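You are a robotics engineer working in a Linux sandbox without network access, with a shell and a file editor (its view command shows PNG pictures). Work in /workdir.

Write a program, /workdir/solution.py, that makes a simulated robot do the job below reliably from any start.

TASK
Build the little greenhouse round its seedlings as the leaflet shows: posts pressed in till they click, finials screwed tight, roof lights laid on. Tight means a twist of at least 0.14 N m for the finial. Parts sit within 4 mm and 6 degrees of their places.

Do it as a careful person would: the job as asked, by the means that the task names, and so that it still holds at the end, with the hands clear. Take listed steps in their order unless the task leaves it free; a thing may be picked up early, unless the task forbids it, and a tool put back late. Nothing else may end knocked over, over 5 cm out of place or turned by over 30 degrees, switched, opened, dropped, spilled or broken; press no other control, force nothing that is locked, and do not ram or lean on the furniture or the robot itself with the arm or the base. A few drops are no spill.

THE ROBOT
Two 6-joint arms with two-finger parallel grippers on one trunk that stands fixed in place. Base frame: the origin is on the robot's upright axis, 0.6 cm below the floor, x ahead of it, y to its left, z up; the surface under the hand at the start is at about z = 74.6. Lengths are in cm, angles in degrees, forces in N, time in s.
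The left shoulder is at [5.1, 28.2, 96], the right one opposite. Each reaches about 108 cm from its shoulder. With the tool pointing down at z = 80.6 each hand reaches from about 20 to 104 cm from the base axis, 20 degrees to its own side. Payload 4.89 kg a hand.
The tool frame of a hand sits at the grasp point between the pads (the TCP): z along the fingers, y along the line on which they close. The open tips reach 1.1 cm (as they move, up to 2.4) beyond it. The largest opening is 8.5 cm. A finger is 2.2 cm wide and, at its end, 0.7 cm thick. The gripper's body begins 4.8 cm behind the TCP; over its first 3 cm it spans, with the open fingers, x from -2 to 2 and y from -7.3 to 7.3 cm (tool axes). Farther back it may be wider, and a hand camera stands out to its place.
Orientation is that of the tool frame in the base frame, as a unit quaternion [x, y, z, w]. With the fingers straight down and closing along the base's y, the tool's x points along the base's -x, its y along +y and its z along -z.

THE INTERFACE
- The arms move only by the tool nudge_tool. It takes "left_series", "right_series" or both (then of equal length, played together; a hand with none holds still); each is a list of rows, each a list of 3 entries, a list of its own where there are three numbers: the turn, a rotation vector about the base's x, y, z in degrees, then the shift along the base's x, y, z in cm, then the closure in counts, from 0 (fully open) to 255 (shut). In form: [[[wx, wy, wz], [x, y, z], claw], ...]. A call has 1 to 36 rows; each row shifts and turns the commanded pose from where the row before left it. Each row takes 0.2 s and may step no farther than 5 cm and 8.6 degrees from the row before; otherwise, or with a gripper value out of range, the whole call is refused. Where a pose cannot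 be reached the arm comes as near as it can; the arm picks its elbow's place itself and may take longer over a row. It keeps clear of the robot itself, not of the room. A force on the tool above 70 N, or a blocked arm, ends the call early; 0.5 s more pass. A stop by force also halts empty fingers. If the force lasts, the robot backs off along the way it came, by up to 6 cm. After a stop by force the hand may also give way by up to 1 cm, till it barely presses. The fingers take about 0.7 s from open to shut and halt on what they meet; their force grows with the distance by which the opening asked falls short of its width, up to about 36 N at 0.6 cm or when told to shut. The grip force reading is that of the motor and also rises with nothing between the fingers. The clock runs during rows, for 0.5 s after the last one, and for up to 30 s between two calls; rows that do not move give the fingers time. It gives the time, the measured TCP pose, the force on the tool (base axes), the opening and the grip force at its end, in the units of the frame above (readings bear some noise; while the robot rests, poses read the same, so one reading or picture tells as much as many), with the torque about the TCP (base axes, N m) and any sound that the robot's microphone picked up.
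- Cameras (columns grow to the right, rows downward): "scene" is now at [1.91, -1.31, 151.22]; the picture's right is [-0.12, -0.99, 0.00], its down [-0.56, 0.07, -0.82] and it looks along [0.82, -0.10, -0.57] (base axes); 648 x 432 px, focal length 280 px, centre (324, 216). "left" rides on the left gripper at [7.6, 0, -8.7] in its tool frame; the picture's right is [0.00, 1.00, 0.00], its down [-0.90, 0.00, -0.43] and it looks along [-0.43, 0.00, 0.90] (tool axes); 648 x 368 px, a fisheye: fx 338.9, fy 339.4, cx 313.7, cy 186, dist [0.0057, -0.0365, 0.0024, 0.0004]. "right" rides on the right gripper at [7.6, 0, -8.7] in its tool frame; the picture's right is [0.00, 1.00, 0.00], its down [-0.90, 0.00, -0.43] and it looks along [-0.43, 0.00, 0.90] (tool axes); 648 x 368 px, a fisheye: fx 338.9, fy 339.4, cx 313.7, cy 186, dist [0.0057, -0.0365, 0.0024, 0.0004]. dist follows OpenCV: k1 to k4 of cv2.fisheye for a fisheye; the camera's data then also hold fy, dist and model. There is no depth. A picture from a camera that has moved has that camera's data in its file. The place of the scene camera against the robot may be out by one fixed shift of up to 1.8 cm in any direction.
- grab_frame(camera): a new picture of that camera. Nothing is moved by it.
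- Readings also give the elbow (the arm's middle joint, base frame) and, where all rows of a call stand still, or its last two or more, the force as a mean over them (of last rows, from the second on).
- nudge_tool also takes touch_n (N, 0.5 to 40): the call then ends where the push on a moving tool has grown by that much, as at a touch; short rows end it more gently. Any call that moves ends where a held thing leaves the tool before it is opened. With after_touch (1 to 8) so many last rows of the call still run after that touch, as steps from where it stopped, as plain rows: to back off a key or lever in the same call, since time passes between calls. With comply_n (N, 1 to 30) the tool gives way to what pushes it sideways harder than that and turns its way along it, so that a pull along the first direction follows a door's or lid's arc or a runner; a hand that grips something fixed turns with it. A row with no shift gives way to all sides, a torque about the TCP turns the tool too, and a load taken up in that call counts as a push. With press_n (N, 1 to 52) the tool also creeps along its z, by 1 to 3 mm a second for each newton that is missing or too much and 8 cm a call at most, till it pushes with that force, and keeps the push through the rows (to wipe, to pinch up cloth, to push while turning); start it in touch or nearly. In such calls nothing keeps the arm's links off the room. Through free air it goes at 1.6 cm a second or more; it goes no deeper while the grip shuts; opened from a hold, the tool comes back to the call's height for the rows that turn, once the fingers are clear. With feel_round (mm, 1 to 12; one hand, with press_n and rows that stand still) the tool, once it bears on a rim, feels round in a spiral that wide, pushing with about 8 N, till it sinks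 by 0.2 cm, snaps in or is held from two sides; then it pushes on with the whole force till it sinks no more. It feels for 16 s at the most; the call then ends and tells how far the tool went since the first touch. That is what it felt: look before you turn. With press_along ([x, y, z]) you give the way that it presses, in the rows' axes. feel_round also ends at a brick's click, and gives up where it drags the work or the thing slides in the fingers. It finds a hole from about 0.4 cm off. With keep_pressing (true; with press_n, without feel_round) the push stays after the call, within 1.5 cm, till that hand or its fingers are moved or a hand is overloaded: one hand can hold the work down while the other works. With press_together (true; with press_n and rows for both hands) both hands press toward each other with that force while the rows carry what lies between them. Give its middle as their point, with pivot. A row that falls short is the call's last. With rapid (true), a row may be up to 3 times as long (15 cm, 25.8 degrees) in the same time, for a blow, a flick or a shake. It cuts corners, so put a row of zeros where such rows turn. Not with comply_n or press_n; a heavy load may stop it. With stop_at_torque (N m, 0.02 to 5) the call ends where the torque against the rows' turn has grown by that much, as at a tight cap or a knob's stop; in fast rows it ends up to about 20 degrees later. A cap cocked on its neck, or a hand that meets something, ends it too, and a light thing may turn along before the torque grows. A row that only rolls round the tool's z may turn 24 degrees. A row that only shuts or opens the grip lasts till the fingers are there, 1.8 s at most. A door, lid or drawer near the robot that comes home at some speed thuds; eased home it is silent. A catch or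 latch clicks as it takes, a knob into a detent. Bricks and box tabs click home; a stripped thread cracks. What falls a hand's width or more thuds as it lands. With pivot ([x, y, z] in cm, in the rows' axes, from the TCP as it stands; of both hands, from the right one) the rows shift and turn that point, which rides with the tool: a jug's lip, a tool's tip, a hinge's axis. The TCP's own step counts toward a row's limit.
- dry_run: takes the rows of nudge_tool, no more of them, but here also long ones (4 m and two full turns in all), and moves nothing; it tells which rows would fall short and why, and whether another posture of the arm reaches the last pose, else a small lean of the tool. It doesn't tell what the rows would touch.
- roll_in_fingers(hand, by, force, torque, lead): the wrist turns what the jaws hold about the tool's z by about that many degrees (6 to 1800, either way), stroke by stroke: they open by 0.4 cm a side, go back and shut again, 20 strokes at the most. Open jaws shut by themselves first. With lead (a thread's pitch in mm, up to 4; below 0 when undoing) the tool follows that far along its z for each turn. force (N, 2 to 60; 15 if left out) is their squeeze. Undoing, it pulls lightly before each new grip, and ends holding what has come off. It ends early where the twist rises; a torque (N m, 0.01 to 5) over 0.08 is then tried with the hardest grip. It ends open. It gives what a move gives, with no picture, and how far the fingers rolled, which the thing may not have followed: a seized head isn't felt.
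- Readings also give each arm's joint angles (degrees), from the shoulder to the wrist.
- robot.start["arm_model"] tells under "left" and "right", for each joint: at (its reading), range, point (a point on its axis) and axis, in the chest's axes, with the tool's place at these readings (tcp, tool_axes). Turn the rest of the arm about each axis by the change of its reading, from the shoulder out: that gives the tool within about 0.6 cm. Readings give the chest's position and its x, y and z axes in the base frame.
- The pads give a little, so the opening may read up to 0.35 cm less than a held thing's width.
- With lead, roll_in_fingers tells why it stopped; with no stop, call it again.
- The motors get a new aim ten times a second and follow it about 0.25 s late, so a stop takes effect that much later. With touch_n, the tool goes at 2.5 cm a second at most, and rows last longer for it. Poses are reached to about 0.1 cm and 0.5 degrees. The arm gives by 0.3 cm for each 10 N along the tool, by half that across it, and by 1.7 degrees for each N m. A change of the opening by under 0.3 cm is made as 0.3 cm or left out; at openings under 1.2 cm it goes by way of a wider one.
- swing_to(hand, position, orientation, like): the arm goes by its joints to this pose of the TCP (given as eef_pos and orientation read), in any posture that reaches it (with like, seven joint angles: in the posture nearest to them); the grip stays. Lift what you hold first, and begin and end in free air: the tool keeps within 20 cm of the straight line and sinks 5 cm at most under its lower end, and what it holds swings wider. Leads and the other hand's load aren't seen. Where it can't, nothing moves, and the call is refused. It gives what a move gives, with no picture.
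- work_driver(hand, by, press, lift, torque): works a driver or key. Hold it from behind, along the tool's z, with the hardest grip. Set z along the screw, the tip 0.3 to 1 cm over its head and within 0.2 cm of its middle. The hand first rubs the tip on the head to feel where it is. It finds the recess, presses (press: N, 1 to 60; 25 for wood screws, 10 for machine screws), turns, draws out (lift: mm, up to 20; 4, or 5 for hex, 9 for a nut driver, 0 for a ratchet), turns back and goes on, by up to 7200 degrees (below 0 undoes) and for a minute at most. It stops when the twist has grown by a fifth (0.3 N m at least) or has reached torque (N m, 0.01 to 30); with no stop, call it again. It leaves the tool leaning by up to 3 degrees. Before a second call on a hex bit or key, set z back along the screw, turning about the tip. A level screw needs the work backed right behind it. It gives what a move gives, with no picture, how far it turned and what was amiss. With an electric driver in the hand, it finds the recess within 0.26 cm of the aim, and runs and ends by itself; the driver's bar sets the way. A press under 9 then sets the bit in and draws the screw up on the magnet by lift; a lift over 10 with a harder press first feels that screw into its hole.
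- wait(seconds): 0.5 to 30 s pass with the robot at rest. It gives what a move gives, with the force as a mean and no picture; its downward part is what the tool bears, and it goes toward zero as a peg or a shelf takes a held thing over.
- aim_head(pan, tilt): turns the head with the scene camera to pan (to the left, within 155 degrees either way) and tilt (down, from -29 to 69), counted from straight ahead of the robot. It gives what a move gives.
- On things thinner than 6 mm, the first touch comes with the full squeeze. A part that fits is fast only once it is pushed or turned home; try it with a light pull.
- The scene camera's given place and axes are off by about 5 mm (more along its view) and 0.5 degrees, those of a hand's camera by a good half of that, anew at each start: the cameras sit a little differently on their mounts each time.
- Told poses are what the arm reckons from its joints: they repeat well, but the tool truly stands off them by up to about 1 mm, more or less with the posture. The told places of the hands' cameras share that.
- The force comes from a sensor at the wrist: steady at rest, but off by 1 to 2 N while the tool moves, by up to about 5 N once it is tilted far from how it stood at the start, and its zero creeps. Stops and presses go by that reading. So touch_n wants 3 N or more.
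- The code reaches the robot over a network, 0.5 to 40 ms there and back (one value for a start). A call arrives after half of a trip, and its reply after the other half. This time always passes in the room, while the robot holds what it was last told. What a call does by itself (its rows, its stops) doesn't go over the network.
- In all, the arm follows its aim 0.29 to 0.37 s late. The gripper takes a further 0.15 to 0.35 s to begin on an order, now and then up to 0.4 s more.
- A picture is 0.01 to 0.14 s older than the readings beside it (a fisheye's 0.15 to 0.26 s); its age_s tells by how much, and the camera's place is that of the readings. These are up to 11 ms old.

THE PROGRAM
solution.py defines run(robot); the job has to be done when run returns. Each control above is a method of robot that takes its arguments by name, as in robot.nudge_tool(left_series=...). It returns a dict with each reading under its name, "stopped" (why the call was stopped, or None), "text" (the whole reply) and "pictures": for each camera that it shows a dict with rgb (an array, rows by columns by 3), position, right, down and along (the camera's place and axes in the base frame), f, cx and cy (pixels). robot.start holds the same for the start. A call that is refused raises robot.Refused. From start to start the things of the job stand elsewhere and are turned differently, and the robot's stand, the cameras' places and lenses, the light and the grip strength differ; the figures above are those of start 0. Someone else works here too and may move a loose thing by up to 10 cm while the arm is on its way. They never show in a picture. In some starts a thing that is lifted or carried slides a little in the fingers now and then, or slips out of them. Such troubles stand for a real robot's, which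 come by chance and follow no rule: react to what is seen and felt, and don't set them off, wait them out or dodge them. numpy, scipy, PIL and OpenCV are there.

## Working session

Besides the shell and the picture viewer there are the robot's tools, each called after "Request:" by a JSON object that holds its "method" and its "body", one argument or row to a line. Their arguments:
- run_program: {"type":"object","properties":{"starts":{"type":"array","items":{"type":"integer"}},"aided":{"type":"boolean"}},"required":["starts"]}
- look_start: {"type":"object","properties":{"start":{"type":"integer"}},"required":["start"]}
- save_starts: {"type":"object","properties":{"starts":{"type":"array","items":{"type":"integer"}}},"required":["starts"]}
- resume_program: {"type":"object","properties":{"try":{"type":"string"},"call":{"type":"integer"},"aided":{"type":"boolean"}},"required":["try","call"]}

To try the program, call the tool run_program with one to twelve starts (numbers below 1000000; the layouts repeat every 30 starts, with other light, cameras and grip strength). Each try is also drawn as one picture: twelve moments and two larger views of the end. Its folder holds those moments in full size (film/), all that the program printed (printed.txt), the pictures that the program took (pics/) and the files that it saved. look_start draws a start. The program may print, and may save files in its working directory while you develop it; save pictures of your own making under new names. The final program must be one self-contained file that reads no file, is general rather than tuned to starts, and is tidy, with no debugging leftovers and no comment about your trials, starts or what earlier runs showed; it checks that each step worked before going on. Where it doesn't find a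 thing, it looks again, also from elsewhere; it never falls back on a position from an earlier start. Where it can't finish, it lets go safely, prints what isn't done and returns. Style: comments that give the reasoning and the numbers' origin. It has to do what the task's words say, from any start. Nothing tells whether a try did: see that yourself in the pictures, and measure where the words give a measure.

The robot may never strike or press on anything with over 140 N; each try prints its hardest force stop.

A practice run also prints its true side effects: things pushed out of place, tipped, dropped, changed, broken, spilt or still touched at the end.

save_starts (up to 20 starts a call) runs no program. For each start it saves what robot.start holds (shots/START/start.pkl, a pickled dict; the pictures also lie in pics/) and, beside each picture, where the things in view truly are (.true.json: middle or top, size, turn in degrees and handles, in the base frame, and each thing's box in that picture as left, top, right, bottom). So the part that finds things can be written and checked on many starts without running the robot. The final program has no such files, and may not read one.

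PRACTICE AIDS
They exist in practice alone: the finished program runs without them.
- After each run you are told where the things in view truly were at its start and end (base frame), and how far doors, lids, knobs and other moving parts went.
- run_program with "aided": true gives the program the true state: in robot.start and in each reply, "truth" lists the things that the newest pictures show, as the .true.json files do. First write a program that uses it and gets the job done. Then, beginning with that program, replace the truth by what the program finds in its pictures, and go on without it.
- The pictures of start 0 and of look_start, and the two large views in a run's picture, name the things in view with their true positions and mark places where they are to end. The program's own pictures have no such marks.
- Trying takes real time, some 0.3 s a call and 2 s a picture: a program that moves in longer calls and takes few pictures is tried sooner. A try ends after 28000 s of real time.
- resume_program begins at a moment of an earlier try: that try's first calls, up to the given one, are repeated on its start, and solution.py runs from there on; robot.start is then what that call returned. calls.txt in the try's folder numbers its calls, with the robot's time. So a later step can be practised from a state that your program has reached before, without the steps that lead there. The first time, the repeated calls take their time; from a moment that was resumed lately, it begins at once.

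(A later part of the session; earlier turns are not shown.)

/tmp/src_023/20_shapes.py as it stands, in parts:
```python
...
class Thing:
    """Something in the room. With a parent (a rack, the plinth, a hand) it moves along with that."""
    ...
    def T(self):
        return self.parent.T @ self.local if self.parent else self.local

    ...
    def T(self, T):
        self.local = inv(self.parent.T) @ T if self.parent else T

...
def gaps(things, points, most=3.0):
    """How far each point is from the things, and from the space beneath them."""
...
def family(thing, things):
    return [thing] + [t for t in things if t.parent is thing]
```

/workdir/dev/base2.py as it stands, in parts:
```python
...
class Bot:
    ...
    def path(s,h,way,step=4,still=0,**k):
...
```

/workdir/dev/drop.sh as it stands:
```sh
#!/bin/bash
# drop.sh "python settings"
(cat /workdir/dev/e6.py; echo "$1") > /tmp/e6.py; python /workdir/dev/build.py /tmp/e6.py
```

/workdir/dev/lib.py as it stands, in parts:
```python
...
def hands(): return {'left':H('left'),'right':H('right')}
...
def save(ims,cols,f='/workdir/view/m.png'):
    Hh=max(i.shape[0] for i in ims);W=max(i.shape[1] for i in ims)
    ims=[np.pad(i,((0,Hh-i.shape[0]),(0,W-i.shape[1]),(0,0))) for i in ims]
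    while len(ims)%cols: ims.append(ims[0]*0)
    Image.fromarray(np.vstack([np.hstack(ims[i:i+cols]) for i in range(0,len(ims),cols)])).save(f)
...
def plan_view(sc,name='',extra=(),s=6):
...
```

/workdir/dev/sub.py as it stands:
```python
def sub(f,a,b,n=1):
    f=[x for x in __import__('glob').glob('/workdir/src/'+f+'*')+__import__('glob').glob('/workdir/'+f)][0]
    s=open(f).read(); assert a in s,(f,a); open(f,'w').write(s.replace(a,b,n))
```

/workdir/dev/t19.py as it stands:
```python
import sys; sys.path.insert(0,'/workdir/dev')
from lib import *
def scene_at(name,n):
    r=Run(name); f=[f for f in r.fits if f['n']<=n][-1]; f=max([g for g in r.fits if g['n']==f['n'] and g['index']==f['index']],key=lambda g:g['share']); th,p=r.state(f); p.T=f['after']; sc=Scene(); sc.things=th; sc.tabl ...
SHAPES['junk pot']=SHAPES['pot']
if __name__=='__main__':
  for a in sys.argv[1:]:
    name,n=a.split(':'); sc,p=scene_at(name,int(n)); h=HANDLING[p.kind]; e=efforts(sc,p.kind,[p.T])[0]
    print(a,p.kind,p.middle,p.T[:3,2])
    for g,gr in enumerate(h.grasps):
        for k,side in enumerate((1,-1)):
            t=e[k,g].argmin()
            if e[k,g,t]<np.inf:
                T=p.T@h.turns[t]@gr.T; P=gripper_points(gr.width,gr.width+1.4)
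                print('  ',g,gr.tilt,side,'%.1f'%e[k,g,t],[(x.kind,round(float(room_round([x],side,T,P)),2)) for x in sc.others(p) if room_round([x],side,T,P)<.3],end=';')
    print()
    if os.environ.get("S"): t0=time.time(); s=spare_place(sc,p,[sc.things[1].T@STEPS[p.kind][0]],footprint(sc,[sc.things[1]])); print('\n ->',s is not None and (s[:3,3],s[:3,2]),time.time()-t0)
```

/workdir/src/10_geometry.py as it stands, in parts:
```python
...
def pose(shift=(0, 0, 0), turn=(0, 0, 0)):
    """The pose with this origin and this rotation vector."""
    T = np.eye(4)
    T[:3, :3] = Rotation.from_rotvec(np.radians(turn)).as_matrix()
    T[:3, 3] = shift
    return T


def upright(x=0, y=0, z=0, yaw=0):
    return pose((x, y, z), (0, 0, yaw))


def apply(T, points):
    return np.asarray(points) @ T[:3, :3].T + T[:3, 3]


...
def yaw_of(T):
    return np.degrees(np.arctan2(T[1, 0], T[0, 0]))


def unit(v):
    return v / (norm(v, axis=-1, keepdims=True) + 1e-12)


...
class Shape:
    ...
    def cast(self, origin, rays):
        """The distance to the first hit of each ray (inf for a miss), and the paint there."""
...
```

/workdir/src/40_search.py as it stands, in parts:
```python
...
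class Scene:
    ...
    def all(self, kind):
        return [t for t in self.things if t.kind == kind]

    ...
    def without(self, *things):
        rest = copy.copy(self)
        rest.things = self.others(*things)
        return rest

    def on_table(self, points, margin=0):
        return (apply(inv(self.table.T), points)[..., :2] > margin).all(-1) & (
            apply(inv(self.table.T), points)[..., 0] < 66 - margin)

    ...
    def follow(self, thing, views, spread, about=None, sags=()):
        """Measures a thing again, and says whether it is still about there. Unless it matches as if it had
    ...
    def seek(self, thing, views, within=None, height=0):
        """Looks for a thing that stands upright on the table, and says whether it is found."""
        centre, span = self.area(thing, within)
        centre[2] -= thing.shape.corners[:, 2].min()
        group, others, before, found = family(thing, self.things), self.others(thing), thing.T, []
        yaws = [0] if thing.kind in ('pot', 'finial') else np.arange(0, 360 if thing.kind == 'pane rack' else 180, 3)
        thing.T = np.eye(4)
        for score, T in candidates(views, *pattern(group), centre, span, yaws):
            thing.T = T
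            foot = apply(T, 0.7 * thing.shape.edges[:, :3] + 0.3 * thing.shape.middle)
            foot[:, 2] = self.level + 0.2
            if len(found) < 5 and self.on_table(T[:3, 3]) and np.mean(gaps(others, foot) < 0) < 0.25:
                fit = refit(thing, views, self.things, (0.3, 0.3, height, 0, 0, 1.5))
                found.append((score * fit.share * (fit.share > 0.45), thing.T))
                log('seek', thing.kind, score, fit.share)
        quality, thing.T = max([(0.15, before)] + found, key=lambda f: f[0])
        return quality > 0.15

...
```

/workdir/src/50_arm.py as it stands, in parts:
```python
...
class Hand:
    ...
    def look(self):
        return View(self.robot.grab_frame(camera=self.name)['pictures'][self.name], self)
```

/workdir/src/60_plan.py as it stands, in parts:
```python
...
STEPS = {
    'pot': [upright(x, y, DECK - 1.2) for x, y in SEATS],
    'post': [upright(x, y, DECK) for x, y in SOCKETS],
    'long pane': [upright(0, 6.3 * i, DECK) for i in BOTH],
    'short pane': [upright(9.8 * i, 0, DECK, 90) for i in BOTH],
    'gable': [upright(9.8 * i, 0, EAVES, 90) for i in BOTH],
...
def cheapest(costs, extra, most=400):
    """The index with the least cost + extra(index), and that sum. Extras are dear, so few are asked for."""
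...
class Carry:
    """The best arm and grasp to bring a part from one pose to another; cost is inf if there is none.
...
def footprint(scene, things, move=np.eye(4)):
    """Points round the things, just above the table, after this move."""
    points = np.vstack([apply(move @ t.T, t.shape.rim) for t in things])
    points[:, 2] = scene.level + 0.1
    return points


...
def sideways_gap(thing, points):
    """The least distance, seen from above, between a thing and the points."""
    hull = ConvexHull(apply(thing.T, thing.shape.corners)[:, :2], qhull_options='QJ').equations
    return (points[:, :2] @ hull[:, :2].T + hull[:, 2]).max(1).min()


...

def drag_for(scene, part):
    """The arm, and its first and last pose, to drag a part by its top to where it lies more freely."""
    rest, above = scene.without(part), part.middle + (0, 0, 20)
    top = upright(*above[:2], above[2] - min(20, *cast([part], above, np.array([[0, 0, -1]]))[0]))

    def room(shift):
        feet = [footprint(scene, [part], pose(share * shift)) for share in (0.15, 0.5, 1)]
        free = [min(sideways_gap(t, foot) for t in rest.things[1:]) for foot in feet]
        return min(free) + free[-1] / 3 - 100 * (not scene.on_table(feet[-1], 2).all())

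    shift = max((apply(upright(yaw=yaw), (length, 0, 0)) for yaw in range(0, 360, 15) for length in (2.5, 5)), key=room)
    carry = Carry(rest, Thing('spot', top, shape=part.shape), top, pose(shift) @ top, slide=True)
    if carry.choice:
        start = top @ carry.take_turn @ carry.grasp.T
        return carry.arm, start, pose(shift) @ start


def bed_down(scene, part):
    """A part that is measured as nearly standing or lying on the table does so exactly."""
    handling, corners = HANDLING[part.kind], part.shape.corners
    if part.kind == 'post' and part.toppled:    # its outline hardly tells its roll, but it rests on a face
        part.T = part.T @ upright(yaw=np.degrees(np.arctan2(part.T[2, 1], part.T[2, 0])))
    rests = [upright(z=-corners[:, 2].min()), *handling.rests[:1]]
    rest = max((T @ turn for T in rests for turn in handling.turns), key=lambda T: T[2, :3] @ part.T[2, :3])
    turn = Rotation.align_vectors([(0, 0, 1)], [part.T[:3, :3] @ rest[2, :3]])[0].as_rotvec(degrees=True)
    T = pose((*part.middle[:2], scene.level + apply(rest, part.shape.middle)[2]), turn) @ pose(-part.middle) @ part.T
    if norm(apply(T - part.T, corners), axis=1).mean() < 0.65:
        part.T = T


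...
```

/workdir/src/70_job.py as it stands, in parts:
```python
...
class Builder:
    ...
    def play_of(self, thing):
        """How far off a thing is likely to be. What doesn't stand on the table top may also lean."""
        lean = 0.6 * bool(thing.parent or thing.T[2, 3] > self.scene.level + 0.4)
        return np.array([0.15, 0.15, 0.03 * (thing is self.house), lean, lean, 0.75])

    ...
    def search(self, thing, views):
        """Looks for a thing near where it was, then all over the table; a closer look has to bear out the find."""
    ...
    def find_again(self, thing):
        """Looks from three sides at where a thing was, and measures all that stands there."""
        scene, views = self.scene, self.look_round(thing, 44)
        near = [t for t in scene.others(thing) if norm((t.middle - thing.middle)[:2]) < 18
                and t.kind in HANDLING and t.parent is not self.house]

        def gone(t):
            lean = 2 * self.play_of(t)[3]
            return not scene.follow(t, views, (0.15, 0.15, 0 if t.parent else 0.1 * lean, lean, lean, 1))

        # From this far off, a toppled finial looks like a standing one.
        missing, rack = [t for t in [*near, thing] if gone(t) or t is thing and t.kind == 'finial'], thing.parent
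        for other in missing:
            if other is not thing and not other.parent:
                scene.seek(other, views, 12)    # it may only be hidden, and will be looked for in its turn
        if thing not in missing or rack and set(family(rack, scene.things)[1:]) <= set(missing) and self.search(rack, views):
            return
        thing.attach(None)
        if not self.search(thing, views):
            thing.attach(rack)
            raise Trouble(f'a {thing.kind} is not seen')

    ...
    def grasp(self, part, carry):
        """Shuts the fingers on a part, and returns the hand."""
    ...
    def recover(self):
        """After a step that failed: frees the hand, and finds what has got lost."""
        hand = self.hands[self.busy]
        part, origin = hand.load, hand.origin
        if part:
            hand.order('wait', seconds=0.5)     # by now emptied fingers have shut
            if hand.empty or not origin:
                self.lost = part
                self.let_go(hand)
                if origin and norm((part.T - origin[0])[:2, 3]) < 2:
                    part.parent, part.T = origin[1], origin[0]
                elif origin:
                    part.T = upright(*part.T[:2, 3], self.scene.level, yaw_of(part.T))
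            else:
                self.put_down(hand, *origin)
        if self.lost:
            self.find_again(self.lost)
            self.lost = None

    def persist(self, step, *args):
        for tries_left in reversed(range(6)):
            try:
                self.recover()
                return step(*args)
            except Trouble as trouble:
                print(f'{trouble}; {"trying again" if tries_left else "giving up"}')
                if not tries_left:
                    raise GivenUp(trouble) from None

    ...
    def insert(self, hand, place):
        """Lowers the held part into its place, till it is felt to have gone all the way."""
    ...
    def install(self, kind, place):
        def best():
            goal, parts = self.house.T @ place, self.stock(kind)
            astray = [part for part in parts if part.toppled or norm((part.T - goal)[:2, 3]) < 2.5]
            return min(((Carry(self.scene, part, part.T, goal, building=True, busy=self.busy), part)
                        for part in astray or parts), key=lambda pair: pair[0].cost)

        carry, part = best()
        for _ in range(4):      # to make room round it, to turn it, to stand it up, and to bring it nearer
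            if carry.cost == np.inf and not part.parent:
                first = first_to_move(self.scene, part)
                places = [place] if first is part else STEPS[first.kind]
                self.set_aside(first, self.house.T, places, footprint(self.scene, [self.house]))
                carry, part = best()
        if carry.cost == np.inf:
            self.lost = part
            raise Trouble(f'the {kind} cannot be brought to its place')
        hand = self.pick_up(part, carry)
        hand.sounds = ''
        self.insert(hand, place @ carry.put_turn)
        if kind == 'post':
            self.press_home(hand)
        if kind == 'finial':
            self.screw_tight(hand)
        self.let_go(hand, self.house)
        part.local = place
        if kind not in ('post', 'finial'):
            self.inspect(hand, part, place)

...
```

```bash
cd /workdir && sed -n 60,175p src/30_edges.py; cat dev/wrap.py | head -80; cat dev/build.py
```

```text
    STEP = 0.5      # px between the samples across an edge

    def __init__(self, view, thing, things, reach):
        self.view, self.thing, self.reach = view, thing, reach
        T, edges = thing.T, thing.shape.edges
        sight = edges[:, :3] - apply(inv(T), view.T[:3, 3])
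        normals = edges[:, 6:12].reshape(-1, 2, 3)
        facing = -dot(unit(sight)[:, None], normals)
        low, high, sharp = facing.min(1), facing.max(1), dot(normals[:, 0], normals[:, 1]) < 0.7
        away = normals[np.arange(len(edges)), facing.argmin(1)]
        # An outer face seen at a glancing angle mirrors the table, so there the outline is the edge before it.
        outer = (away @ thing.shape.corners.T).max(1) < dot(away, edges[:, :3]) + 0.45
        glancing = outer & sharp & (low >= 0) & (low < 0.25) & (high > 0.5)
        keep = (glancing | (low < 0) & (high > 0.12 * sharp)) & view.shows(view.project(apply(T, edges[:, :3])))
        edges, sight, glancing = edges[keep], sight[keep], glancing[keep]
        out = unit(np.cross(sight, edges[:, 3:6]))
        out *= np.sign(dot(out, away[keep]))[:, None]
        # One ray grazes the edge, to see if it is hidden; two pass 1.7 px to either side of it.
        rays = np.vstack([unit(unit(sight) + k * out) for k in (1e-4, -0.005, 0.005)]) @ T[:3, :3].T
        depth, paint = (a.reshape(3, -1) for a in cast([view.fingers, *things], view.T[:3, 3], rays))
        paint[2, glancing & (paint[2] == paint[1])] = 0
        step = SHADES[paint[1]] - SHADES[paint[2]]
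        keep = ((depth[0] > norm(sight, axis=1) - np.where(paint[0] == 0, 0.6, 0.1)) & (paint[1] == edges[:, 12])
                & (norm(step, axis=1) > 0.12) & (paint[1] < VAGUE) & (paint[2] <= VAGUE))
        self.points, self.paints, step = edges[keep, :3], paint[1:, keep].T, step[keep]
        self.pixels = view.project(apply(T, self.points))
        along = unit(view.project(apply(T, self.points + 0.01 * edges[keep, 3:6])) - self.pixels)
        across = view.project(apply(T, self.points + 0.01 * out[keep])) - self.pixels
        self.across = unit(across - along * dot(across, along)[:, None])
        self.steps = np.arange(-reach, reach + 0.1, self.STEP)
        self.contrast = np.zeros((len(self.points), len(self.steps)))
        if len(self.points):
            wider = np.arange(-reach - 1, reach + 1.1, self.STEP)
            line = self.pixels[:, None] + self.across[:, None] * wider[:, None]
            colour = sum(cv2.remap(view.image, (line + k * along[:, None]).astype(np.float32), None,
                                   cv2.INTER_LINEAR, borderMode=cv2.BORDER_REPLICATE) for k in (-1, 0, 1)) / 3
            inside = dot(colour, (step / dot(step, step)[:, None])[:, None])
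            self.contrast = inside[:, :-4] - inside[:, 4:]      # share of the expected step, over 2 px
        # Every crest of the contrast is a place where the edge may be.
        before, at, after = self.contrast[:, :-2], self.contrast[:, 1:-1], self.contrast[:, 2:]
        crest = (at > before) & (at >= after)
        self.places = self.steps[1:-1] + crest * self.STEP / 2 * (before - after) / np.minimum(before - 2 * at + after, -1e-9)
        self.strength = crest * ramp(at, 0.08, 0.4)

    def offsets(self):
        """How far the modelled outline has moved outward since the picture was sampled, in px."""
        return dot(self.view.project(apply(self.thing.T, self.points)) - self.pixels, self.across)


def align(pairs, things, place, spread):
    """Fits the parameters of place(x), which are expected within `spread` of 0, so that the outlines of
    the (view, thing) pairs fall on edges."""
    # A last parameter lets the outlines swell by about half a pixel, as blur makes bright things do.
    spread = np.array(spread, float)
    x, random = np.zeros(len(spread) + 1), np.random.default_rng(0)
    prior = np.eye(len(x))
    for reach, tolerances in ((20, (2.5, 1.5, 1)), (4, (1, 0.8, 0.8))):
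        place(x[:-1] * spread)
        outlines = [Outline(view, thing, things, reach) for view, thing in pairs]
        places = np.vstack([o.places for o in outlines])
        strength = np.vstack([o.strength for o in outlines])
        if len(places) < 8:
            place(0 * spread)
            return Fit(0 * spread, spread, 0, outlines)
        slopes = np.full((len(places), len(x)), 0.5)
        for k in np.arange(len(spread)):
            place((x + 0.01 * prior[k])[:-1] * spread)
            slopes[:, k] = np.concatenate([o.offsets() for o in outlines]) / 0.01
        # The few points on a short edge may tell as much as the many on a long one.
        leverage = dot(slopes @ inv(slopes.T @ slopes + prior), slopes)
        leverage /= leverage.sum()
        rows, move, x[-1] = np.arange(len(places)), 0 * x, 0
        if reach > 4:
            # Neighbouring edges are easily mistaken, so first draw many poses and keep the best.
            for scale, blur in ((1, 4), (0.4, 3), (0.15, 2)):
                bell = np.exp(-0.5 * (np.arange(-3 * blur, 3 * blur + 1) / blur) ** 2)
                support = np.exp(ndimage.grey_dilation(np.log(strength + 1e-6), structure=np.log(bell)[None]))
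                draws = move + scale * np.vstack([0 * x, random.normal(size=(600, len(x)))])
                columns = np.rint((draws @ slopes.T + reach) / Outline.STEP - 1).astype(int)
                score = support[rows, np.clip(columns, 0, support.shape[1] - 1)] @ leverage
                move = draws[np.argmax(score - 0.004 * dot(draws, draws))]
        for tolerance in np.repeat(tolerances, 2):
            misses = places - (slopes @ move)[:, None]
            weights = strength * np.exp(-0.5 * (misses / tolerance) ** 2)
            best = weights.argmax(1)
            weight = weights[rows, best]
            information = slopes.T @ (slopes * weight[:, None]) + prior
            move = np.linalg.solve(information, slopes.T @ (weight * places[rows, best]) - x)
        x += move
    place(x[:-1] * spread)
    found = weight > 0.15
    fit = Fit(x[:-1] * spread, np.sqrt(np.diag(inv(information)))[:-1] * spread, leverage @ found, outlines)
    fit.weakest = np.min((found @ slopes ** 2 + 5) / ((slopes ** 2).sum(0) + 5))
    return fit


class Fit:
    def __init__(self, change, doubt, share, outlines):
        self.change, self.doubt, self.share, self.outlines = change, doubt, share, outlines
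        self.weakest = 0
        self.count = sum(len(o.points) for o in outlines)


def refit(thing, views, things, spread, about=None):
    """Corrects the pose of a thing, with all that rides on it. `spread` holds three shifts and three
    turns, in the axes of the pose `about` (by default the base's, at the thing's origin)."""
    start = thing.T
    about = pose(start[:3, 3]) if about is None else about
    rest = inv(about) @ start

    def place(x):
        thing.T = about @ pose(x[:3], x[3:]) @ rest

    riders = [t for t in family(thing, things) if t is thing or t.kind != 'pot']     # pots sit loosely
    return align([(view, t) for view in views for t in riders], things, place, spread)


# ================= development wrapper (not part of the final program)
import pickle as _pk, base64 as _b64, time as _time, zlib as _z
np.set_printoptions(precision=2,suppress=True,linewidth=200)
_LOG=open('log.txt','w')
def log(*a): print(*a,file=_LOG,flush=True)
class Spy:
    def __init__(s,robot,n=0):
        s._r=robot; s.Refused=robot.Refused; s.n=n; s.start=robot.start; s._f=open('calls.pkl','wb')
        if 'left_eef_pos' not in s.start: s.start=s.wait(seconds=.5)
        _pk.dump(('start',{},{k:v for k,v in s.start.items() if k!='pictures'}),s._f)
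    def __getattr__(s,name):
        def call(**k):
            r=getattr(s._r,name)(**k); s.n+=1; q=dict(r)
            if name=='grab_frame':
                p=dict(r['pictures'][k['camera']]); p['rgb']=cv2.imencode('.png',p['rgb'])[1]; q['pictures']={k['camera']:p}
                r['pictures'][k['camera']]['n']=s.n; log(s.n,'look',k['camera']); s.truth=r.get('truth')
            else:
                q.pop('pictures',None)
                h=k.get('hand') or ('left' if 'left_series' in k else 'right'); rows=k.get(h+'_series',[])
                extra=[x.replace("the force on the tool changed by as much as was asked; the commanded pose now lies on the row's line, as far along as the tool got",'TOUCH').replace("the force on the tool changed by as much as was asked; the commanded pose now lies on the row's line, as far along as th",'TOUCH')[:200] for x in r['text'].split('\n') if not x.startswith(('left_','right_','chest','head','time','left joints','right joints'))]
                log(s.n,name[:5],h[0],len(rows),np.sum([a[1] for a in rows],0) if rows else '',rows[-1][2] if rows else '',{a:b for a,b in k.items() if 'series' not in a and a!='hand'} or '','t',r['time'],'p',r[h+'_eef_pos'],'F',r[h+'_force'],'T',r[h+'_wrist_torque'],'w',r[h+'_width'],*extra)
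            _pk.dump((name,k,q),s._f); s._f.flush()
            return r
        return call
_vi=View.__init__
def _v(self,picture,hand): _vi(self,picture,hand); self.name=str(picture.get('n'))
View.__init__=_v
_refit=refit; _FITS=open('fits.pkl','wb')
def refit(thing,views,things,spread,about=None):
    state=[(t.kind,t.T,things.index(t.parent) if t.parent in things else None) for t in things]
    f=_refit(thing,views,things,spread,about)
    if len(views)<=3:
        v=views[0]; log('   fit',v.name,thing.kind,'held' if isinstance(thing.parent,Hand) else '',f.change,'+-',f.doubt,'share %.2f/%.2f of %d'%(f.share,f.weakest,f.count))
        _pk.dump(dict(n=int(v.name),ns=[int(w.name) for w in views],share=f.share,weakest=f.weakest,change=f.change,state=state,index=things.index(thing),spread=spread,about=about,mount=v.hand.mount,hand=v.hand.name,T=v.fingers.T,width=v.hand.width,after=thing.T),_FITS); _FITS.flush()
    return f
def _trace(cls,name):
    fn=getattr(cls,name)
    def w(self,*a,**k):
        log('>>',name,*[x if isinstance(x,str) else x.kind+str(x.T[:3,3]) if isinstance(x,Thing) else '%s|%.0f'%(x[:3,3],yaw_of(x)) if np.shape(x)==(4,4) else '%s tilt %.0f cost %.1f'%(x.arm,x.grasp.tilt,x.cost) if isinstance(x,Carry) and x.cost<np.inf else '' for x in a])
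        return fn(self,*a,**k)
    setattr(cls,name,w)
for _n in ('survey','find_again','grasp','insert','set_aside','put_down','slide','install','let_go','drag'): _trace(Builder,_n)
def checkpoint(b,name):
    th=b.scene.things; up=lambda t: t.parent.name if isinstance(t.parent,Hand) else th.index(t.parent) if t.parent else None
    d=dict(n=b.hands['left'].robot.n,things=[(t.kind,t.local.tolist(),up(t)) for t in th],busy=b.busy,hands={n:(h.mount.tolist(),h.closure) for n,h in b.hands.items()})
    open('cp_%d.txt'%d['n'],'w').write(repr(d)); log('## checkpoint',b.hands['left'].robot.n,name)
def restore(robot,d):
    b=Builder(Spy(robot,d['n'])); th=b.scene.things=[Thing(k,np.array(T)) for k,T,p in d['things']]; b.scene.table=th[0]; b.house=th[1]; b.busy=d['busy']
    for t,(k,T,p) in zip(th,d['things']):
        if isinstance(p,str): t.parent=b.hands[p]; b.hands[p].load=t
        elif p: t.parent=th[p]
    for n,(m,c) in d['hands'].items(): b.hands[n].mount=np.array(m); b.hands[n].closure=c
    return b
import glob,sys
# build.py [main.py [checkpoint]] : final program if no argument
s=''.join(open(f).read() for f in sorted(glob.glob('/workdir/src/*.py')))
if len(sys.argv)>1:
    s+=open('/workdir/dev/wrap.py').read()
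    if len(sys.argv)>2: s+='CP='+open(sys.argv[2]).read()+'\n'
    s+=open(sys.argv[1]).read()
open('/workdir/solution.py','w').write(s.rstrip()+'\n'); compile(s,'s','exec')
```

```bash
cd /workdir && cat > /tmp/p.py <<'EOF'
import sys; sys.path.insert(0,'/workdir/dev')
from sub import sub
sub('70','''                elif origin:
                    part.T = upright(*part.T[:2, 3], self.scene.level, yaw_of(part.T))
''','''                elif origin:    # till it is found it counts as under the table, where it hides nothing
                    part.T = upright(*part.T[:2, 3], self.scene.level - 20)
''')
sub('70','''            lean = 2 * self.play_of(t)[3]
            return not scene.follow(t, views, (0.15, 0.15, 0 if t.parent else 0.1 * lean, lean, lean, 1))
''','''            lean = 2 * self.play_of(t)[3]
            seen = scene.follow(t, views, (0.15, 0.15, 0 if t.parent else 0.1 * lean, lean, lean, 1))
            if t.kind in STEPS and not t.parent:
                bed_down(scene, t)
            return not seen
''')
sub('70','''        if thing not in missing or rack and set(family(rack, scene.things)[1:]) <= set(missing) and self.search(rack, views):
            return
''','''        if thing not in missing:
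            return
        if rack and set(family(rack, scene.things)[1:]) <= set(missing) and self.search(rack, views):
            if scene.follow(thing, [self.hands[self.busy].look()], self.play_of(thing)):
                return
''')
sub('40','''            foot = apply(T, 0.7 * thing.shape.edges[:, :3] + 0.3 * thing.shape.middle)
            foot[:, 2] = self.level + 0.2
            if len(found) < 5 and self.on_table(T[:3, 3]) and np.mean(gaps(others, foot) < 0) < 0.25:
''','''            feet = (apply(t.T, 0.7 * t.shape.edges[:, :3] + 0.3 * t.shape.middle) * (1, 1, 0) for t in group)
            taken = any(np.mean(gaps(others, foot + (0, 0, self.level + 0.2)) < 0) >= 0.25 for foot in feet)
            if len(found) < 5 and self.on_table(T[:3, 3]) and not taken:
''')
s=open('/workdir/src/60_plan.py').read()
a=s.index('def drag_for'); b=s.index('def bed_down')
s=s[:a]+'''def drag_for(scene, part):
    """The arm, and its first and last pose, to drag a lying part by its top to where it can be taken."""
    rest, above = scene.without(part), part.middle + (0, 0, 20)
    top = upright(*above[:2], above[2] - min(20, *cast([part], above, np.array([[0, 0, -1]]))[0]))
    along = unit(part.T[:3, 2] * (1, 1, 0))
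    shifts = np.array([apply(upright(yaw=yaw), length * along) for yaw in range(0, 360, 15) for length in (4, 7, 10, 13)])

    def extra(i):
        feet = np.vstack([footprint(scene, [part], pose(shift)) for shift in np.linspace(0, shifts[i], 7)])
        squeeze = max(0, 0.3 - min(sideways_gap(t, feet) for t in rest.things[1:]))
        end = pose(shifts[i]) @ part.T
        return 10 * squeeze + Carry(scene, part, end, end).cost if squeeze < 1.5 and scene.on_table(feet, 2).all() else np.inf

    index, _ = cheapest(norm(shifts, axis=1) / 3, extra)
    carry = index and Carry(rest, Thing('spot', top, shape=part.shape), top, pose(shifts[index]) @ top, slide=True)
    if carry and carry.choice:
        start = top @ carry.take_turn @ carry.grasp.T
        return carry.arm, start, pose(shifts[index]) @ start


'''+s[b:]
open('/workdir/src/60_plan.py','w').write(s)
sub('70','reversed(range(6))','reversed(range(8))')
sub('70','for _ in range(4):      # to make room','for _ in range(6):      # to make room')
EOF
python /tmp/p.py && python dev/t20.py 024_start181:177 024_start194:314 024_start194:336 023_start167:$(grep -n "find_again post" -A40 runs/023_start167/log.txt | grep -E "^[0-9]+-[0-9]+ look" | sed -n 6p | sed -E 's/^[0-9]+-([0-9]+).*/\1/'); grep -n "slipped\|cannot" runs/023_start167/printed.txt; grep -n ">> " runs/023_start167/log.txt | tail -22 | head -8
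```

```text
024_start181:177 post [85.718 21.911  0.9  ] [0.978 0.207 0.   ] :: drag left [ 6.7 -2.2] tilt 0; move post self 60 0 to [64. 32.] lying; BUILD left -40 9.5 10s
024_start194:314 post [78.411 38.969  0.9  ] [ 0.052 -0.999  0.   ] :: drag left [-0.2  4. ] tilt 10; move post self 30 0 to [68. 48.] lying; BUILD left -40 10.0 7s
024_start194:336 post [63.328 40.269  6.   ] [0. 0. 1.] :: BUILD left 0 0.8 0s
023_start167:301 post [72.592  3.302  0.9  ] [-0.146 -0.989  0.   ] :: drag left [-2.4  3.2] tilt 0; BUILD left -40 9.8 11s
533:>> insert  [ 9.8 -6.3  2.4]|90
553:>> let_go  plinth[ 80.62 -19.24  74.43]
557:>> install post [9.8 6.3 2.4]|0
558:>> grasp post[78.49 14.12 76.13] left tilt 0 cost 1.1
571:>> insert  [9.8 6.3 2.4]|0
575:>> let_go 
578:>> find_again post[74.71  1.31 74.43]
654:>> install post [9.8 6.3 2.4]|0
```

```bash
cd /workdir && cat > dev/t40.py <<'EOF'
import sys; sys.path.insert(0,'/workdir/dev')
from lib import *
from t19 import scene_at
ims=[]
for a in sys.argv[1:]:
    name,n=a.split(':'); sc,p=scene_at(name,int(n)); bed_down(sc,p); d=drag_for(sc,p)
    im=plan_view(sc,a,[Thing(p.kind,d[2]@inv(d[1])@p.T)],s=10); c=apply(inv(sc.table.T),p.middle); x,y=int((118-c[1])*10),int((66-c[0])*10)
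    ims.append(im[max(0,y-220):y+220,max(0,x-220):x+220])
save(ims,3)
EOF
python dev/t40.py 024_start181:177 024_start194:314 023_start167:301
```

```text
(no output)
```

View /workdir/view/m.png

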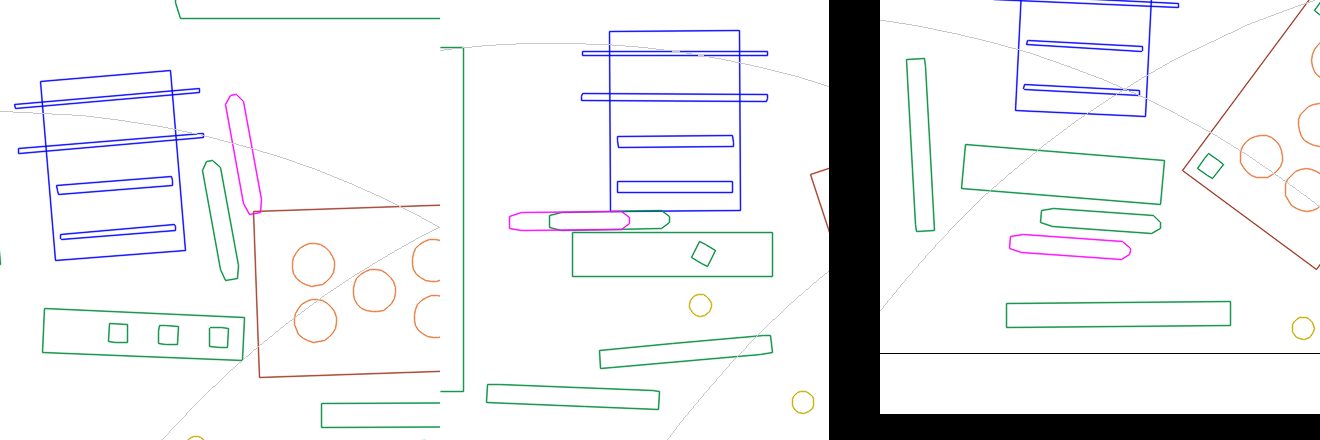

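```bash
cd /workdir && dev/drop.sh "SEED=5; LOW=.2; DROPS={'post':1}; SKIP=('pot','post'); ONLY=True" && tail -3 solution.py
```

```text
    _bi(self,robot); self.to_do={k:v for k,v in self.to_do.items() if k in SKIP or not ONLY}
Builder.__init__=_b
SEED=5; LOW=.2; DROPS={'post':1}; SKIP=('pot','post'); ONLY=True
```

Request:
{"method": "run_program", "body": {
  "starts": [181,188,193,194,189,197,198,199],
  "aided": true
}}

```text
start 181: the program ran to its end; ended at 758 s after 418 calls; force stops 0; side effects: gh post2 on the floor; picture: runs/025_start181/film.png
truly, at the start (base frame, cm): greenhouse plinth middle [81.3, 4.5, 74.7], turned 79.0 degrees; potted seedling middle [74.7, -31.5, 76.6], turned 81.0 degrees; potted seedling middle [107.3, -26.4, 76.6], turned 137.0 degrees; potted seedling middle [66.3, -29.9, 76.6], turned -126.0 degrees; potted seedling middle [69.4, -21.8, 76.6], turned -159.0 degrees; potted seedling middle [78.9, -40.1, 76.6], turned 88.0 degrees; long pane middle [97.6, 33.7, 79.0], turned -84.0 degrees; short pane middle [88.6, 32.7, 79.0], turned -84.0 degrees; long pane middle [93.1, 33.2, 79.0], turned -84.0 degrees; short pane middle [84.2, 32.2, 79.0], turned -84.0 degrees; gable middle [89.1, 46.1, 76.7], turned -82.0 degrees; roof light middle [85.8, -27.7, 74.9], turned -88.0 degrees; gable middle [61.9, 9.2, 76.7], turned 10.0 degrees; roof light middle [94.5, -24.2, 74.9], turned -90.0 degrees; ridge beam middle [66.9, 0.2, 74.0], turned -88.0 degrees; corner post middle [74.1, 36.9, 80.1], turned -90.0 degrees
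truly, at the end (base frame, cm): greenhouse plinth middle [79.2, 6.6, 74.7], turned 93.0 degrees; potted seedling middle [76.8, 0.5, 77.8], turned 100.0 degrees; potted seedling middle [76.1, 12.3, 77.8], turned 128.0 degrees; potted seedling middle [82.4, 0.7, 77.8], turned -151.0 degrees; potted seedling middle [79.2, 6.6, 77.8], turned -140.0 degrees; potted seedling middle [81.7, 12.7, 77.8], turned 136.0 degrees; long pane middle [97.6, 33.7, 79.0], turned -84.0 degrees; short pane middle [88.6, 32.7, 79.0], turned -84.0 degrees; long pane middle [93.1, 33.2, 79.0], turned -84.0 degrees; short pane middle [84.2, 32.2, 79.0], turned -84.0 degrees; gable middle [89.1, 46.1, 76.7], turned -82.0 degrees; roof light middle [85.8, -27.7, 74.9], turned -88.0 degrees; gable middle [61.8, 8.9, 76.7], turned 11.0 degrees; roof light middle [94.5, -24.2, 74.9], turned -90.0 degrees; ridge beam middle [66.9, 0.2, 74.0], turned -88.0 degrees; corner post middle [85.0, 16.7, 80.7], turned -87.0 degrees

start 188: the program ran to its end; ended at 841 s after 512 calls; force stops 0; side effects: none; picture: runs/025_start188/film.png
truly, at the start (base frame, cm): greenhouse plinth middle [87.1, -5.8, 75.2], turned 79.0 degrees; potted seedling middle [75.3, -34.9, 77.1], turned -139.0 degrees; potted seedling middle [79.2, -25.5, 77.1], turned -68.0 degrees; potted seedling middle [77.1, -48.7, 77.1], turned 27.0 degrees; potted seedling middle [70.6, -18.0, 77.1], turned -61.0 degrees; potted seedling middle [68.1, -38.6, 77.1], turned 88.0 degrees; long pane middle [98.5, 33.0, 79.5], turned -73.0 degrees; short pane middle [89.9, 30.4, 79.5], turned -73.0 degrees; long pane middle [94.2, 31.7, 79.5], turned -73.0 degrees; short pane middle [85.6, 29.1, 79.5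], turned -73.0 degrees; gable middle [62.0, 27.9, 77.3], turned -178.0 degrees; roof light middle [89.6, -34.8, 75.4], turned -94.0 degrees; gable middle [70.7, 19.0, 77.3], turned 7.0 degrees; roof light middle [111.1, -33.5, 75.4], turned -121.0 degrees; ridge beam middle [66.2, 6.0, 74.5], turned -79.0 degrees; corner post middle [74.6, 35.2, 80.6], turned -85.0 degrees
truly, at the end (base frame, cm): greenhouse plinth middle [81.6, 4.1, 75.2], turned 94.0 degrees; potted seedling middle [84.0, 10.3, 78.3], turned -105.0 degrees; potted seedling middle [79.3, -2.0, 78.3], turned -50.0 degrees; potted seedling middle [84.9, -1.7, 78.3], turned 15.0 degrees; potted seedling middle [81.7, 4.1, 78.3], turned -43.0 degrees; potted seedling middle [78.4, 10.0, 78.3], turned 91.0 degrees; long pane middle [98.5, 33.0, 79.5], turned -73.0 degrees; short pane middle [89.9, 30.4, 79.5], turned -73.0 degrees; long pane middle [94.2, 31.7, 79.5], turned -73.0 degrees; short pane middle [85.6, 29.1, 79.5], turned -73.0 degrees; gable middle [62.0, 27.9, 77.3], turned -178.0 degrees; roof light middle [89.6, -34.8, 75.4], turned -94.0 degrees; gable middle [69.3, 42.2, 77.3], turned -85.0 degrees; roof light middle [111.1, -33.5, 75.4], turned -121.0 degrees; ridge beam middle [65.9, 5.9, 74.5], turned -79.0 degrees; corner post middle [76.0, -6.1, 81.2], turned 4.0 degrees

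start 193: the program ran to its end; ended at 608 s after 346 calls; force stops 0; side effects: none; picture: runs/025_start193/film.png
truly, at the start (base frame, cm): greenhouse plinth middle [82.8, -14.2, 75.8], turned -4.0 degrees; potted seedling middle [80.6, -33.3, 77.7], turned 127.0 degrees; potted seedling middle [66.0, -35.6, 77.7], turned -40.0 degrees; potted seedling middle [69.8, -53.1, 77.7], turned -9.0 degrees; potted seedling middle [58.3, -38.0, 77.7], turned 12.0 degrees; potted seedling middle [66.1, -44.8, 77.7], turned 132.0 degrees; long pane middle [98.7, 11.9, 80.1], turned -91.0 degrees; short pane middle [89.7, 12.2, 80.1], turned -91.0 degrees; long pane middle [94.2, 12.0, 80.1], turned -91.0 degrees; short pane middle [85.2, 12.3, 80.1], turned -91.0 degrees; gable middle [73.0, 13.9, 77.9], turned 171.0 degrees; roof light middle [77.8, -48.9, 76.0], turned 83.0 degrees; gable middle [87.1, 28.0, 77.9], turned 94.0 degrees; roof light middle [95.0, -49.7, 76.0], turned 27.0 degrees; ridge beam middle [61.4, -13.5, 75.1], turned -100.0 degrees; corner post middle [78.4, 15.7, 81.2], turned -95.0 degrees
truly, at the end (base frame, cm): greenhouse plinth middle [78.9, -15.9, 75.8], turned -17.0 degrees; potted seedling middle [85.5, -15.1, 78.9], turned 139.0 degrees; potted seedling middle [72.4, -16.8, 78.9], turned 4.0 degrees; potted seedling middle [74.1, -11.4, 78.9], turned -9.0 degrees; potted seedling middle [83.9, -20.5, 78.9], turned -50.0 degrees; potted seedling middle [79.0, -15.8, 78.9], turned 160.0 degrees; long pane middle [98.7, 11.9, 80.1], turned -91.0 degrees; short pane middle [89.7, 12.2, 80.1], turned -91.0 degrees; long pane middle [94.2, 12.0, 80.1], turned -91.0 degrees; short pane middle [85.2, 12.3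, 80.1], turned -91.0 degrees; gable middle [73.0, 13.9, 77.9], turned 171.0 degrees; roof light middle [77.8, -48.9, 76.0], turned 83.0 degrees; gable middle [87.1, 28.0, 77.9], turned 94.0 degrees; roof light middle [95.0, -49.7, 76.0], turned 27.0 degrees; ridge beam middle [61.3, -13.7, 75.1], turned -99.0 degrees; corner post middle [71.4, -6.9, 81.8], turned -108.0 degrees

start 194: the program ran to its end; ended at 498 s after 306 calls; force stops 0; side effects: none; picture: runs/025_start194/film.png
truly, at the start (base frame, cm): greenhouse plinth middle [80.1, 5.1, 74.5], turned 110.0 degrees; potted seedling middle [74.6, -14.6, 76.4], turned -178.0 degrees; potted seedling middle [68.7, -19.7, 76.4], turned 10.0 degrees; potted seedling middle [68.0, -28.6, 76.4], turned -15.0 degrees; potted seedling middle [67.6, -43.2, 76.4], turned 177.0 degrees; potted seedling middle [92.8, -14.4, 76.4], turned -93.0 degrees; long pane middle [95.4, 33.1, 78.8], turned -88.0 degrees; short pane middle [86.4, 32.7, 78.8], turned -88.0 degrees; long pane middle [90.9, 32.9, 78.8], turned -88.0 degrees; short pane middle [81.9, 32.5, 78.8], turned -88.0 degrees; gable middle [60.8, 42.0, 76.6], turned -1.0 degrees; roof light middle [83.6, -23.6, 74.7], turned -82.0 degrees; gable middle [65.7, 30.9, 76.6], turned 7.0 degrees; roof light middle [95.3, -29.6, 74.7], turned 92.0 degrees; ridge beam middle [63.6, 4.6, 73.8], turned -78.0 degrees; corner post middle [74.9, 40.1, 79.9], turned -87.0 degrees
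truly, at the end (base frame, cm): greenhouse plinth middle [80.1, 5.1, 74.5], turned 110.0 degrees; potted seedling middle [84.8, 0.5, 77.6], turned -172.0 degrees; potted seedling middle [80.1, 5.2, 77.6], turned -14.0 degrees; potted seedling middle [79.6, -1.5, 77.6], turned 23.0 degrees; potted seedling middle [80.6, 11.6, 77.6], turned -119.0 degrees; potted seedling middle [75.3, 9.8, 77.6], turned -103.0 degrees; long pane middle [95.4, 33.1, 78.8], turned -88.0 degrees; short pane middle [86.4, 32.7, 78.8], turned -88.0 degrees; long pane middle [90.9, 32.9, 78.8], turned -88.0 degrees; short pane middle [82.1, 32.5, 78.8], turned -88.0 degrees; gable middle [60.8, 42.0, 76.6], turned -1.0 degrees; roof light middle [83.6, -23.6, 74.7], turned -82.0 degrees; gable middle [65.7, 30.9, 76.6], turned 7.0 degrees; roof light middle [95.3, -29.6, 74.7], turned 92.0 degrees; ridge beam middle [63.6, 4.6, 73.8], turned -78.0 degrees; corner post middle [89.4, -1.9, 80.5], turned 110.0 degrees

start 189: the program ran to its end; ended at 688 s after 397 calls; force stops 0; side effects: none; picture: runs/025_start189/film.png
truly, at the start (base frame, cm): greenhouse plinth middle [81.5, 1.9, 75.5], turned -85.0 degrees; potted seedling middle [69.4, -38.1, 77.4], turned -20.0 degrees; potted seedling middle [63.9, -11.9, 77.4], turned -10.0 degrees; potted seedling middle [83.1, -16.4, 77.4], turned 90.0 degrees; potted seedling middle [61.3, -24.6, 77.4], turned -12.0 degrees; potted seedling middle [60.6, -42.2, 77.4], turned 157.0 degrees; long pane middle [98.4, 28.8, 79.8], turned -86.0 degrees; short pane middle [89.5, 28.2, 79.8], turned -86.0 degrees; long pane middle [94.0, 28.5, 79.8], turned -86.0 degrees; short pane middle [85.0, 27.9, 79.8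], turned -86.0 degrees; gable middle [72.0, 40.1, 77.6], turned -87.0 degrees; roof light middle [78.7, -34.7, 75.7], turned -99.0 degrees; gable middle [71.4, 26.5, 77.6], turned 0.0 degrees; roof light middle [97.9, -38.6, 75.7], turned -130.0 degrees; ridge beam middle [67.1, 3.6, 74.8], turned 77.0 degrees; corner post middle [77.6, 34.0, 80.9], turned -93.0 degrees
truly, at the end (base frame, cm): greenhouse plinth middle [81.5, 1.9, 75.5], turned -86.0 degrees; potted seedling middle [83.8, 8.0, 78.6], turned 28.0 degrees; potted seedling middle [81.6, 1.8, 78.6], turned -6.0 degrees; potted seedling middle [78.3, 7.7, 78.6], turned 65.0 degrees; potted seedling middle [84.8, -3.9, 78.6], turned 8.0 degrees; potted seedling middle [79.2, -4.3, 78.6], turned -170.0 degrees; long pane middle [98.4, 28.8, 79.8], turned -86.0 degrees; short pane middle [89.5, 28.2, 79.8], turned -86.0 degrees; long pane middle [94.0, 28.5, 79.8], turned -86.0 degrees; short pane middle [85.0, 27.9, 79.8], turned -86.0 degrees; gable middle [72.0, 40.1, 77.6], turned -87.0 degrees; roof light middle [78.7, -34.7, 75.7], turned -99.0 degrees; gable middle [71.4, 26.5, 77.6], turned 0.0 degrees; roof light middle [97.9, -38.6, 75.7], turned -130.0 degrees; ridge beam middle [67.1, 3.6, 74.8], turned 77.0 degrees; corner post middle [76.0, -8.4, 81.5], turned -176.0 degrees

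start 197: the program ran to its end; ended at 714 s after 390 calls; force stops 0; side effects: none; picture: runs/025_start197/film.png
truly, at the start (base frame, cm): greenhouse plinth middle [86.5, -23.3, 75.2], turned -114.0 degrees; potted seedling middle [68.1, -50.7, 77.1], turned -26.0 degrees; potted seedling middle [70.3, -60.4, 77.1], turned -167.0 degrees; potted seedling middle [68.9, -42.8, 77.1], turned 100.0 degrees; potted seedling middle [59.9, -22.0, 77.1], turned -83.0 degrees; potted seedling middle [63.0, -62.0, 77.1], turned -36.0 degrees; long pane middle [99.1, 2.8, 79.5], turned -97.0 degrees; short pane middle [90.2, 3.8, 79.5], turned -97.0 degrees; long pane middle [94.7, 3.3, 79.5], turned -97.0 degrees; short pane middle [85.7, 4.4, 79.5], turned -97.0 degrees; gable middle [81.4, 20.8, 77.3], turned -91.0 degrees; roof light middle [81.2, -51.3, 75.4], turned -93.0 degrees; gable middle [71.0, -1.6, 77.3], turned -3.0 degrees; roof light middle [95.4, -60.4, 75.4], turned 62.0 degrees; ridge beam middle [65.1, -20.4, 74.5], turned -93.0 degrees; corner post middle [78.5, 14.1, 80.6], turned -98.0 degrees
truly, at the end (base frame, cm): greenhouse plinth middle [80.6, -19.3, 75.2], turned -40.0 degrees; potted seedling middle [77.7, -13.3, 78.3], turned -21.0 degrees; potted seedling middle [80.8, -19.3, 78.3], turned -139.0 degrees; potted seedling middle [74.3, -17.6, 78.3], turned 134.0 degrees; potted seedling middle [83.5, -25.2, 78.3], turned -18.0 degrees; potted seedling middle [87.1, -21.0, 78.3], turned -3.0 degrees; long pane middle [99.2, 2.8, 79.5], turned -96.0 degrees; short pane middle [90.3, 3.8, 79.5], turned -96.0 degrees; long pane middle [94.7, 3.3, 79.5], turned -96.0 degrees; short pane middle [86.0, 4.2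, 79.5], turned -96.0 degrees; gable middle [81.4, 20.8, 77.3], turned -91.0 degrees; roof light middle [81.2, -51.3, 75.4], turned -93.0 degrees; gable middle [60.4, -38.5, 77.3], turned 177.0 degrees; roof light middle [95.4, -60.4, 75.4], turned 62.0 degrees; ridge beam middle [62.8, 1.5, 74.5], turned -93.0 degrees; corner post middle [69.1, -17.8, 81.2], turned -130.0 degrees

start 198: the program ran to its end; ended at 615 s after 372 calls; force stops 0; side effects: none; picture: runs/025_start198/film.png
truly, at the start (base frame, cm): greenhouse plinth middle [81.7, -10.8, 75.8], turned -82.0 degrees; potted seedling middle [100.0, -33.4, 77.7], turned -70.0 degrees; potted seedling middle [96.8, -20.8, 77.7], turned 61.0 degrees; potted seedling middle [76.3, -29.8, 77.7], turned -93.0 degrees; potted seedling middle [76.9, -42.0, 77.7], turned -21.0 degrees; potted seedling middle [66.6, -33.0, 77.7], turned -70.0 degrees; long pane middle [98.4, 20.2, 80.1], turned -96.0 degrees; short pane middle [89.5, 21.1, 80.1], turned -96.0 degrees; long pane middle [93.9, 20.6, 80.1], turned -96.0 degrees; short pane middle [85.0, 21.5, 80.1], turned -96.0 degrees; gable middle [65.1, 17.7, 77.9], turned -12.0 degrees; roof light middle [85.0, -40.2, 76.0], turned -88.0 degrees; gable middle [71.0, 19.4, 77.9], turned 3.0 degrees; roof light middle [98.4, -54.1, 76.0], turned 92.0 degrees; ridge beam middle [67.8, -17.4, 75.1], turned -91.0 degrees; corner post middle [76.2, 23.2, 81.2], turned -85.0 degrees
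truly, at the end (base frame, cm): greenhouse plinth middle [72.3, -9.1, 75.8], turned -98.0 degrees; potted seedling middle [70.4, -2.8, 78.9], turned 69.0 degrees; potted seedling middle [75.9, -3.6, 78.9], turned 68.0 degrees; potted seedling middle [72.3, -9.2, 78.9], turned -73.0 degrees; potted seedling middle [74.3, -15.6, 78.9], turned -46.0 degrees; potted seedling middle [68.8, -14.7, 78.9], turned -52.0 degrees; long pane middle [98.4, 20.2, 80.1], turned -96.0 degrees; short pane middle [89.5, 21.1, 80.1], turned -96.0 degrees; long pane middle [93.9, 20.6, 80.1], turned -96.0 degrees; short pane middle [85.0, 21.5, 80.1], turned -96.0 degrees; gable middle [65.1, 17.7, 77.9], turned -12.0 degrees; roof light middle [85.0, -40.2, 76.0], turned -88.0 degrees; gable middle [71.0, 19.4, 77.9], turned 3.0 degrees; roof light middle [98.4, -54.1, 76.0], turned 92.0 degrees; ridge beam middle [74.6, -56.3, 75.1], turned 151.0 degrees; corner post middle [79.9, -0.3, 81.8], turned -98.0 degrees

start 199: the program ran to its end; ended at 686 s after 377 calls; force stops 0; side effects: none; picture: runs/025_start199/film.png
truly, at the start (base frame, cm): greenhouse plinth middle [86.5, -3.0, 74.5], turned 18.0 degrees; potted seedling middle [69.3, -23.5, 76.4], turned 98.0 degrees; potted seedling middle [77.9, -32.4, 76.4], turned -56.0 degrees; potted seedling middle [66.4, -31.1, 76.4], turned 44.0 degrees; potted seedling middle [88.4, -44.9, 76.4], turned -106.0 degrees; potted seedling middle [75.0, -41.4, 76.4], turned -98.0 degrees; long pane middle [98.0, 29.8, 78.8], turned -95.0 degrees; short pane middle [89.1, 30.6, 78.8], turned -95.0 degrees; long pane middle [93.6, 30.2, 78.8], turned -95.0 degrees; short pane middle [84.6, 31.0,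 78.8], turned -95.0 degrees; gable middle [66.6, 19.7, 76.6], turned -8.0 degrees; roof light middle [88.0, -29.5, 74.7], turned -87.0 degrees; gable middle [71.2, 27.3, 76.6], turned 3.0 degrees; roof light middle [101.2, -28.7, 74.7], turned -73.0 degrees; ridge beam middle [67.1, -4.9, 73.8], turned -85.0 degrees; corner post middle [76.1, 37.2, 79.9], turned -90.0 degrees
truly, at the end (base frame, cm): greenhouse plinth middle [76.5, -0.6, 74.5], turned 78.0 degrees; potted seedling middle [80.5, 4.7, 77.6], turned 100.0 degrees; potted seedling middle [76.6, -0.6, 77.6], turned -37.0 degrees; potted seedling middle [75.0, 5.8, 77.6], turned 18.0 degrees; potted seedling middle [72.6, -5.9, 77.6], turned -85.0 degrees; potted seedling middle [78.1, -7.1, 77.6], turned -122.0 degrees; long pane middle [98.0, 29.8, 78.8], turned -95.0 degrees; short pane middle [89.1, 30.6, 78.8], turned -95.0 degrees; long pane middle [93.6, 30.2, 78.8], turned -95.0 degrees; short pane middle [84.6, 31.0, 78.8], turned -95.0 degrees; gable middle [63.7, 31.8, 76.6], turned -178.0 degrees; roof light middle [88.0, -29.5, 74.7], turned -87.0 degrees; gable middle [71.2, 27.3, 76.6], turned 3.0 degrees; roof light middle [101.2, -28.7, 74.7], turned -73.0 degrees; ridge beam middle [67.3, -50.3, 73.8], turned 93.0 degrees; corner post middle [84.7, 7.7, 80.5], turned 168.0 degrees
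```

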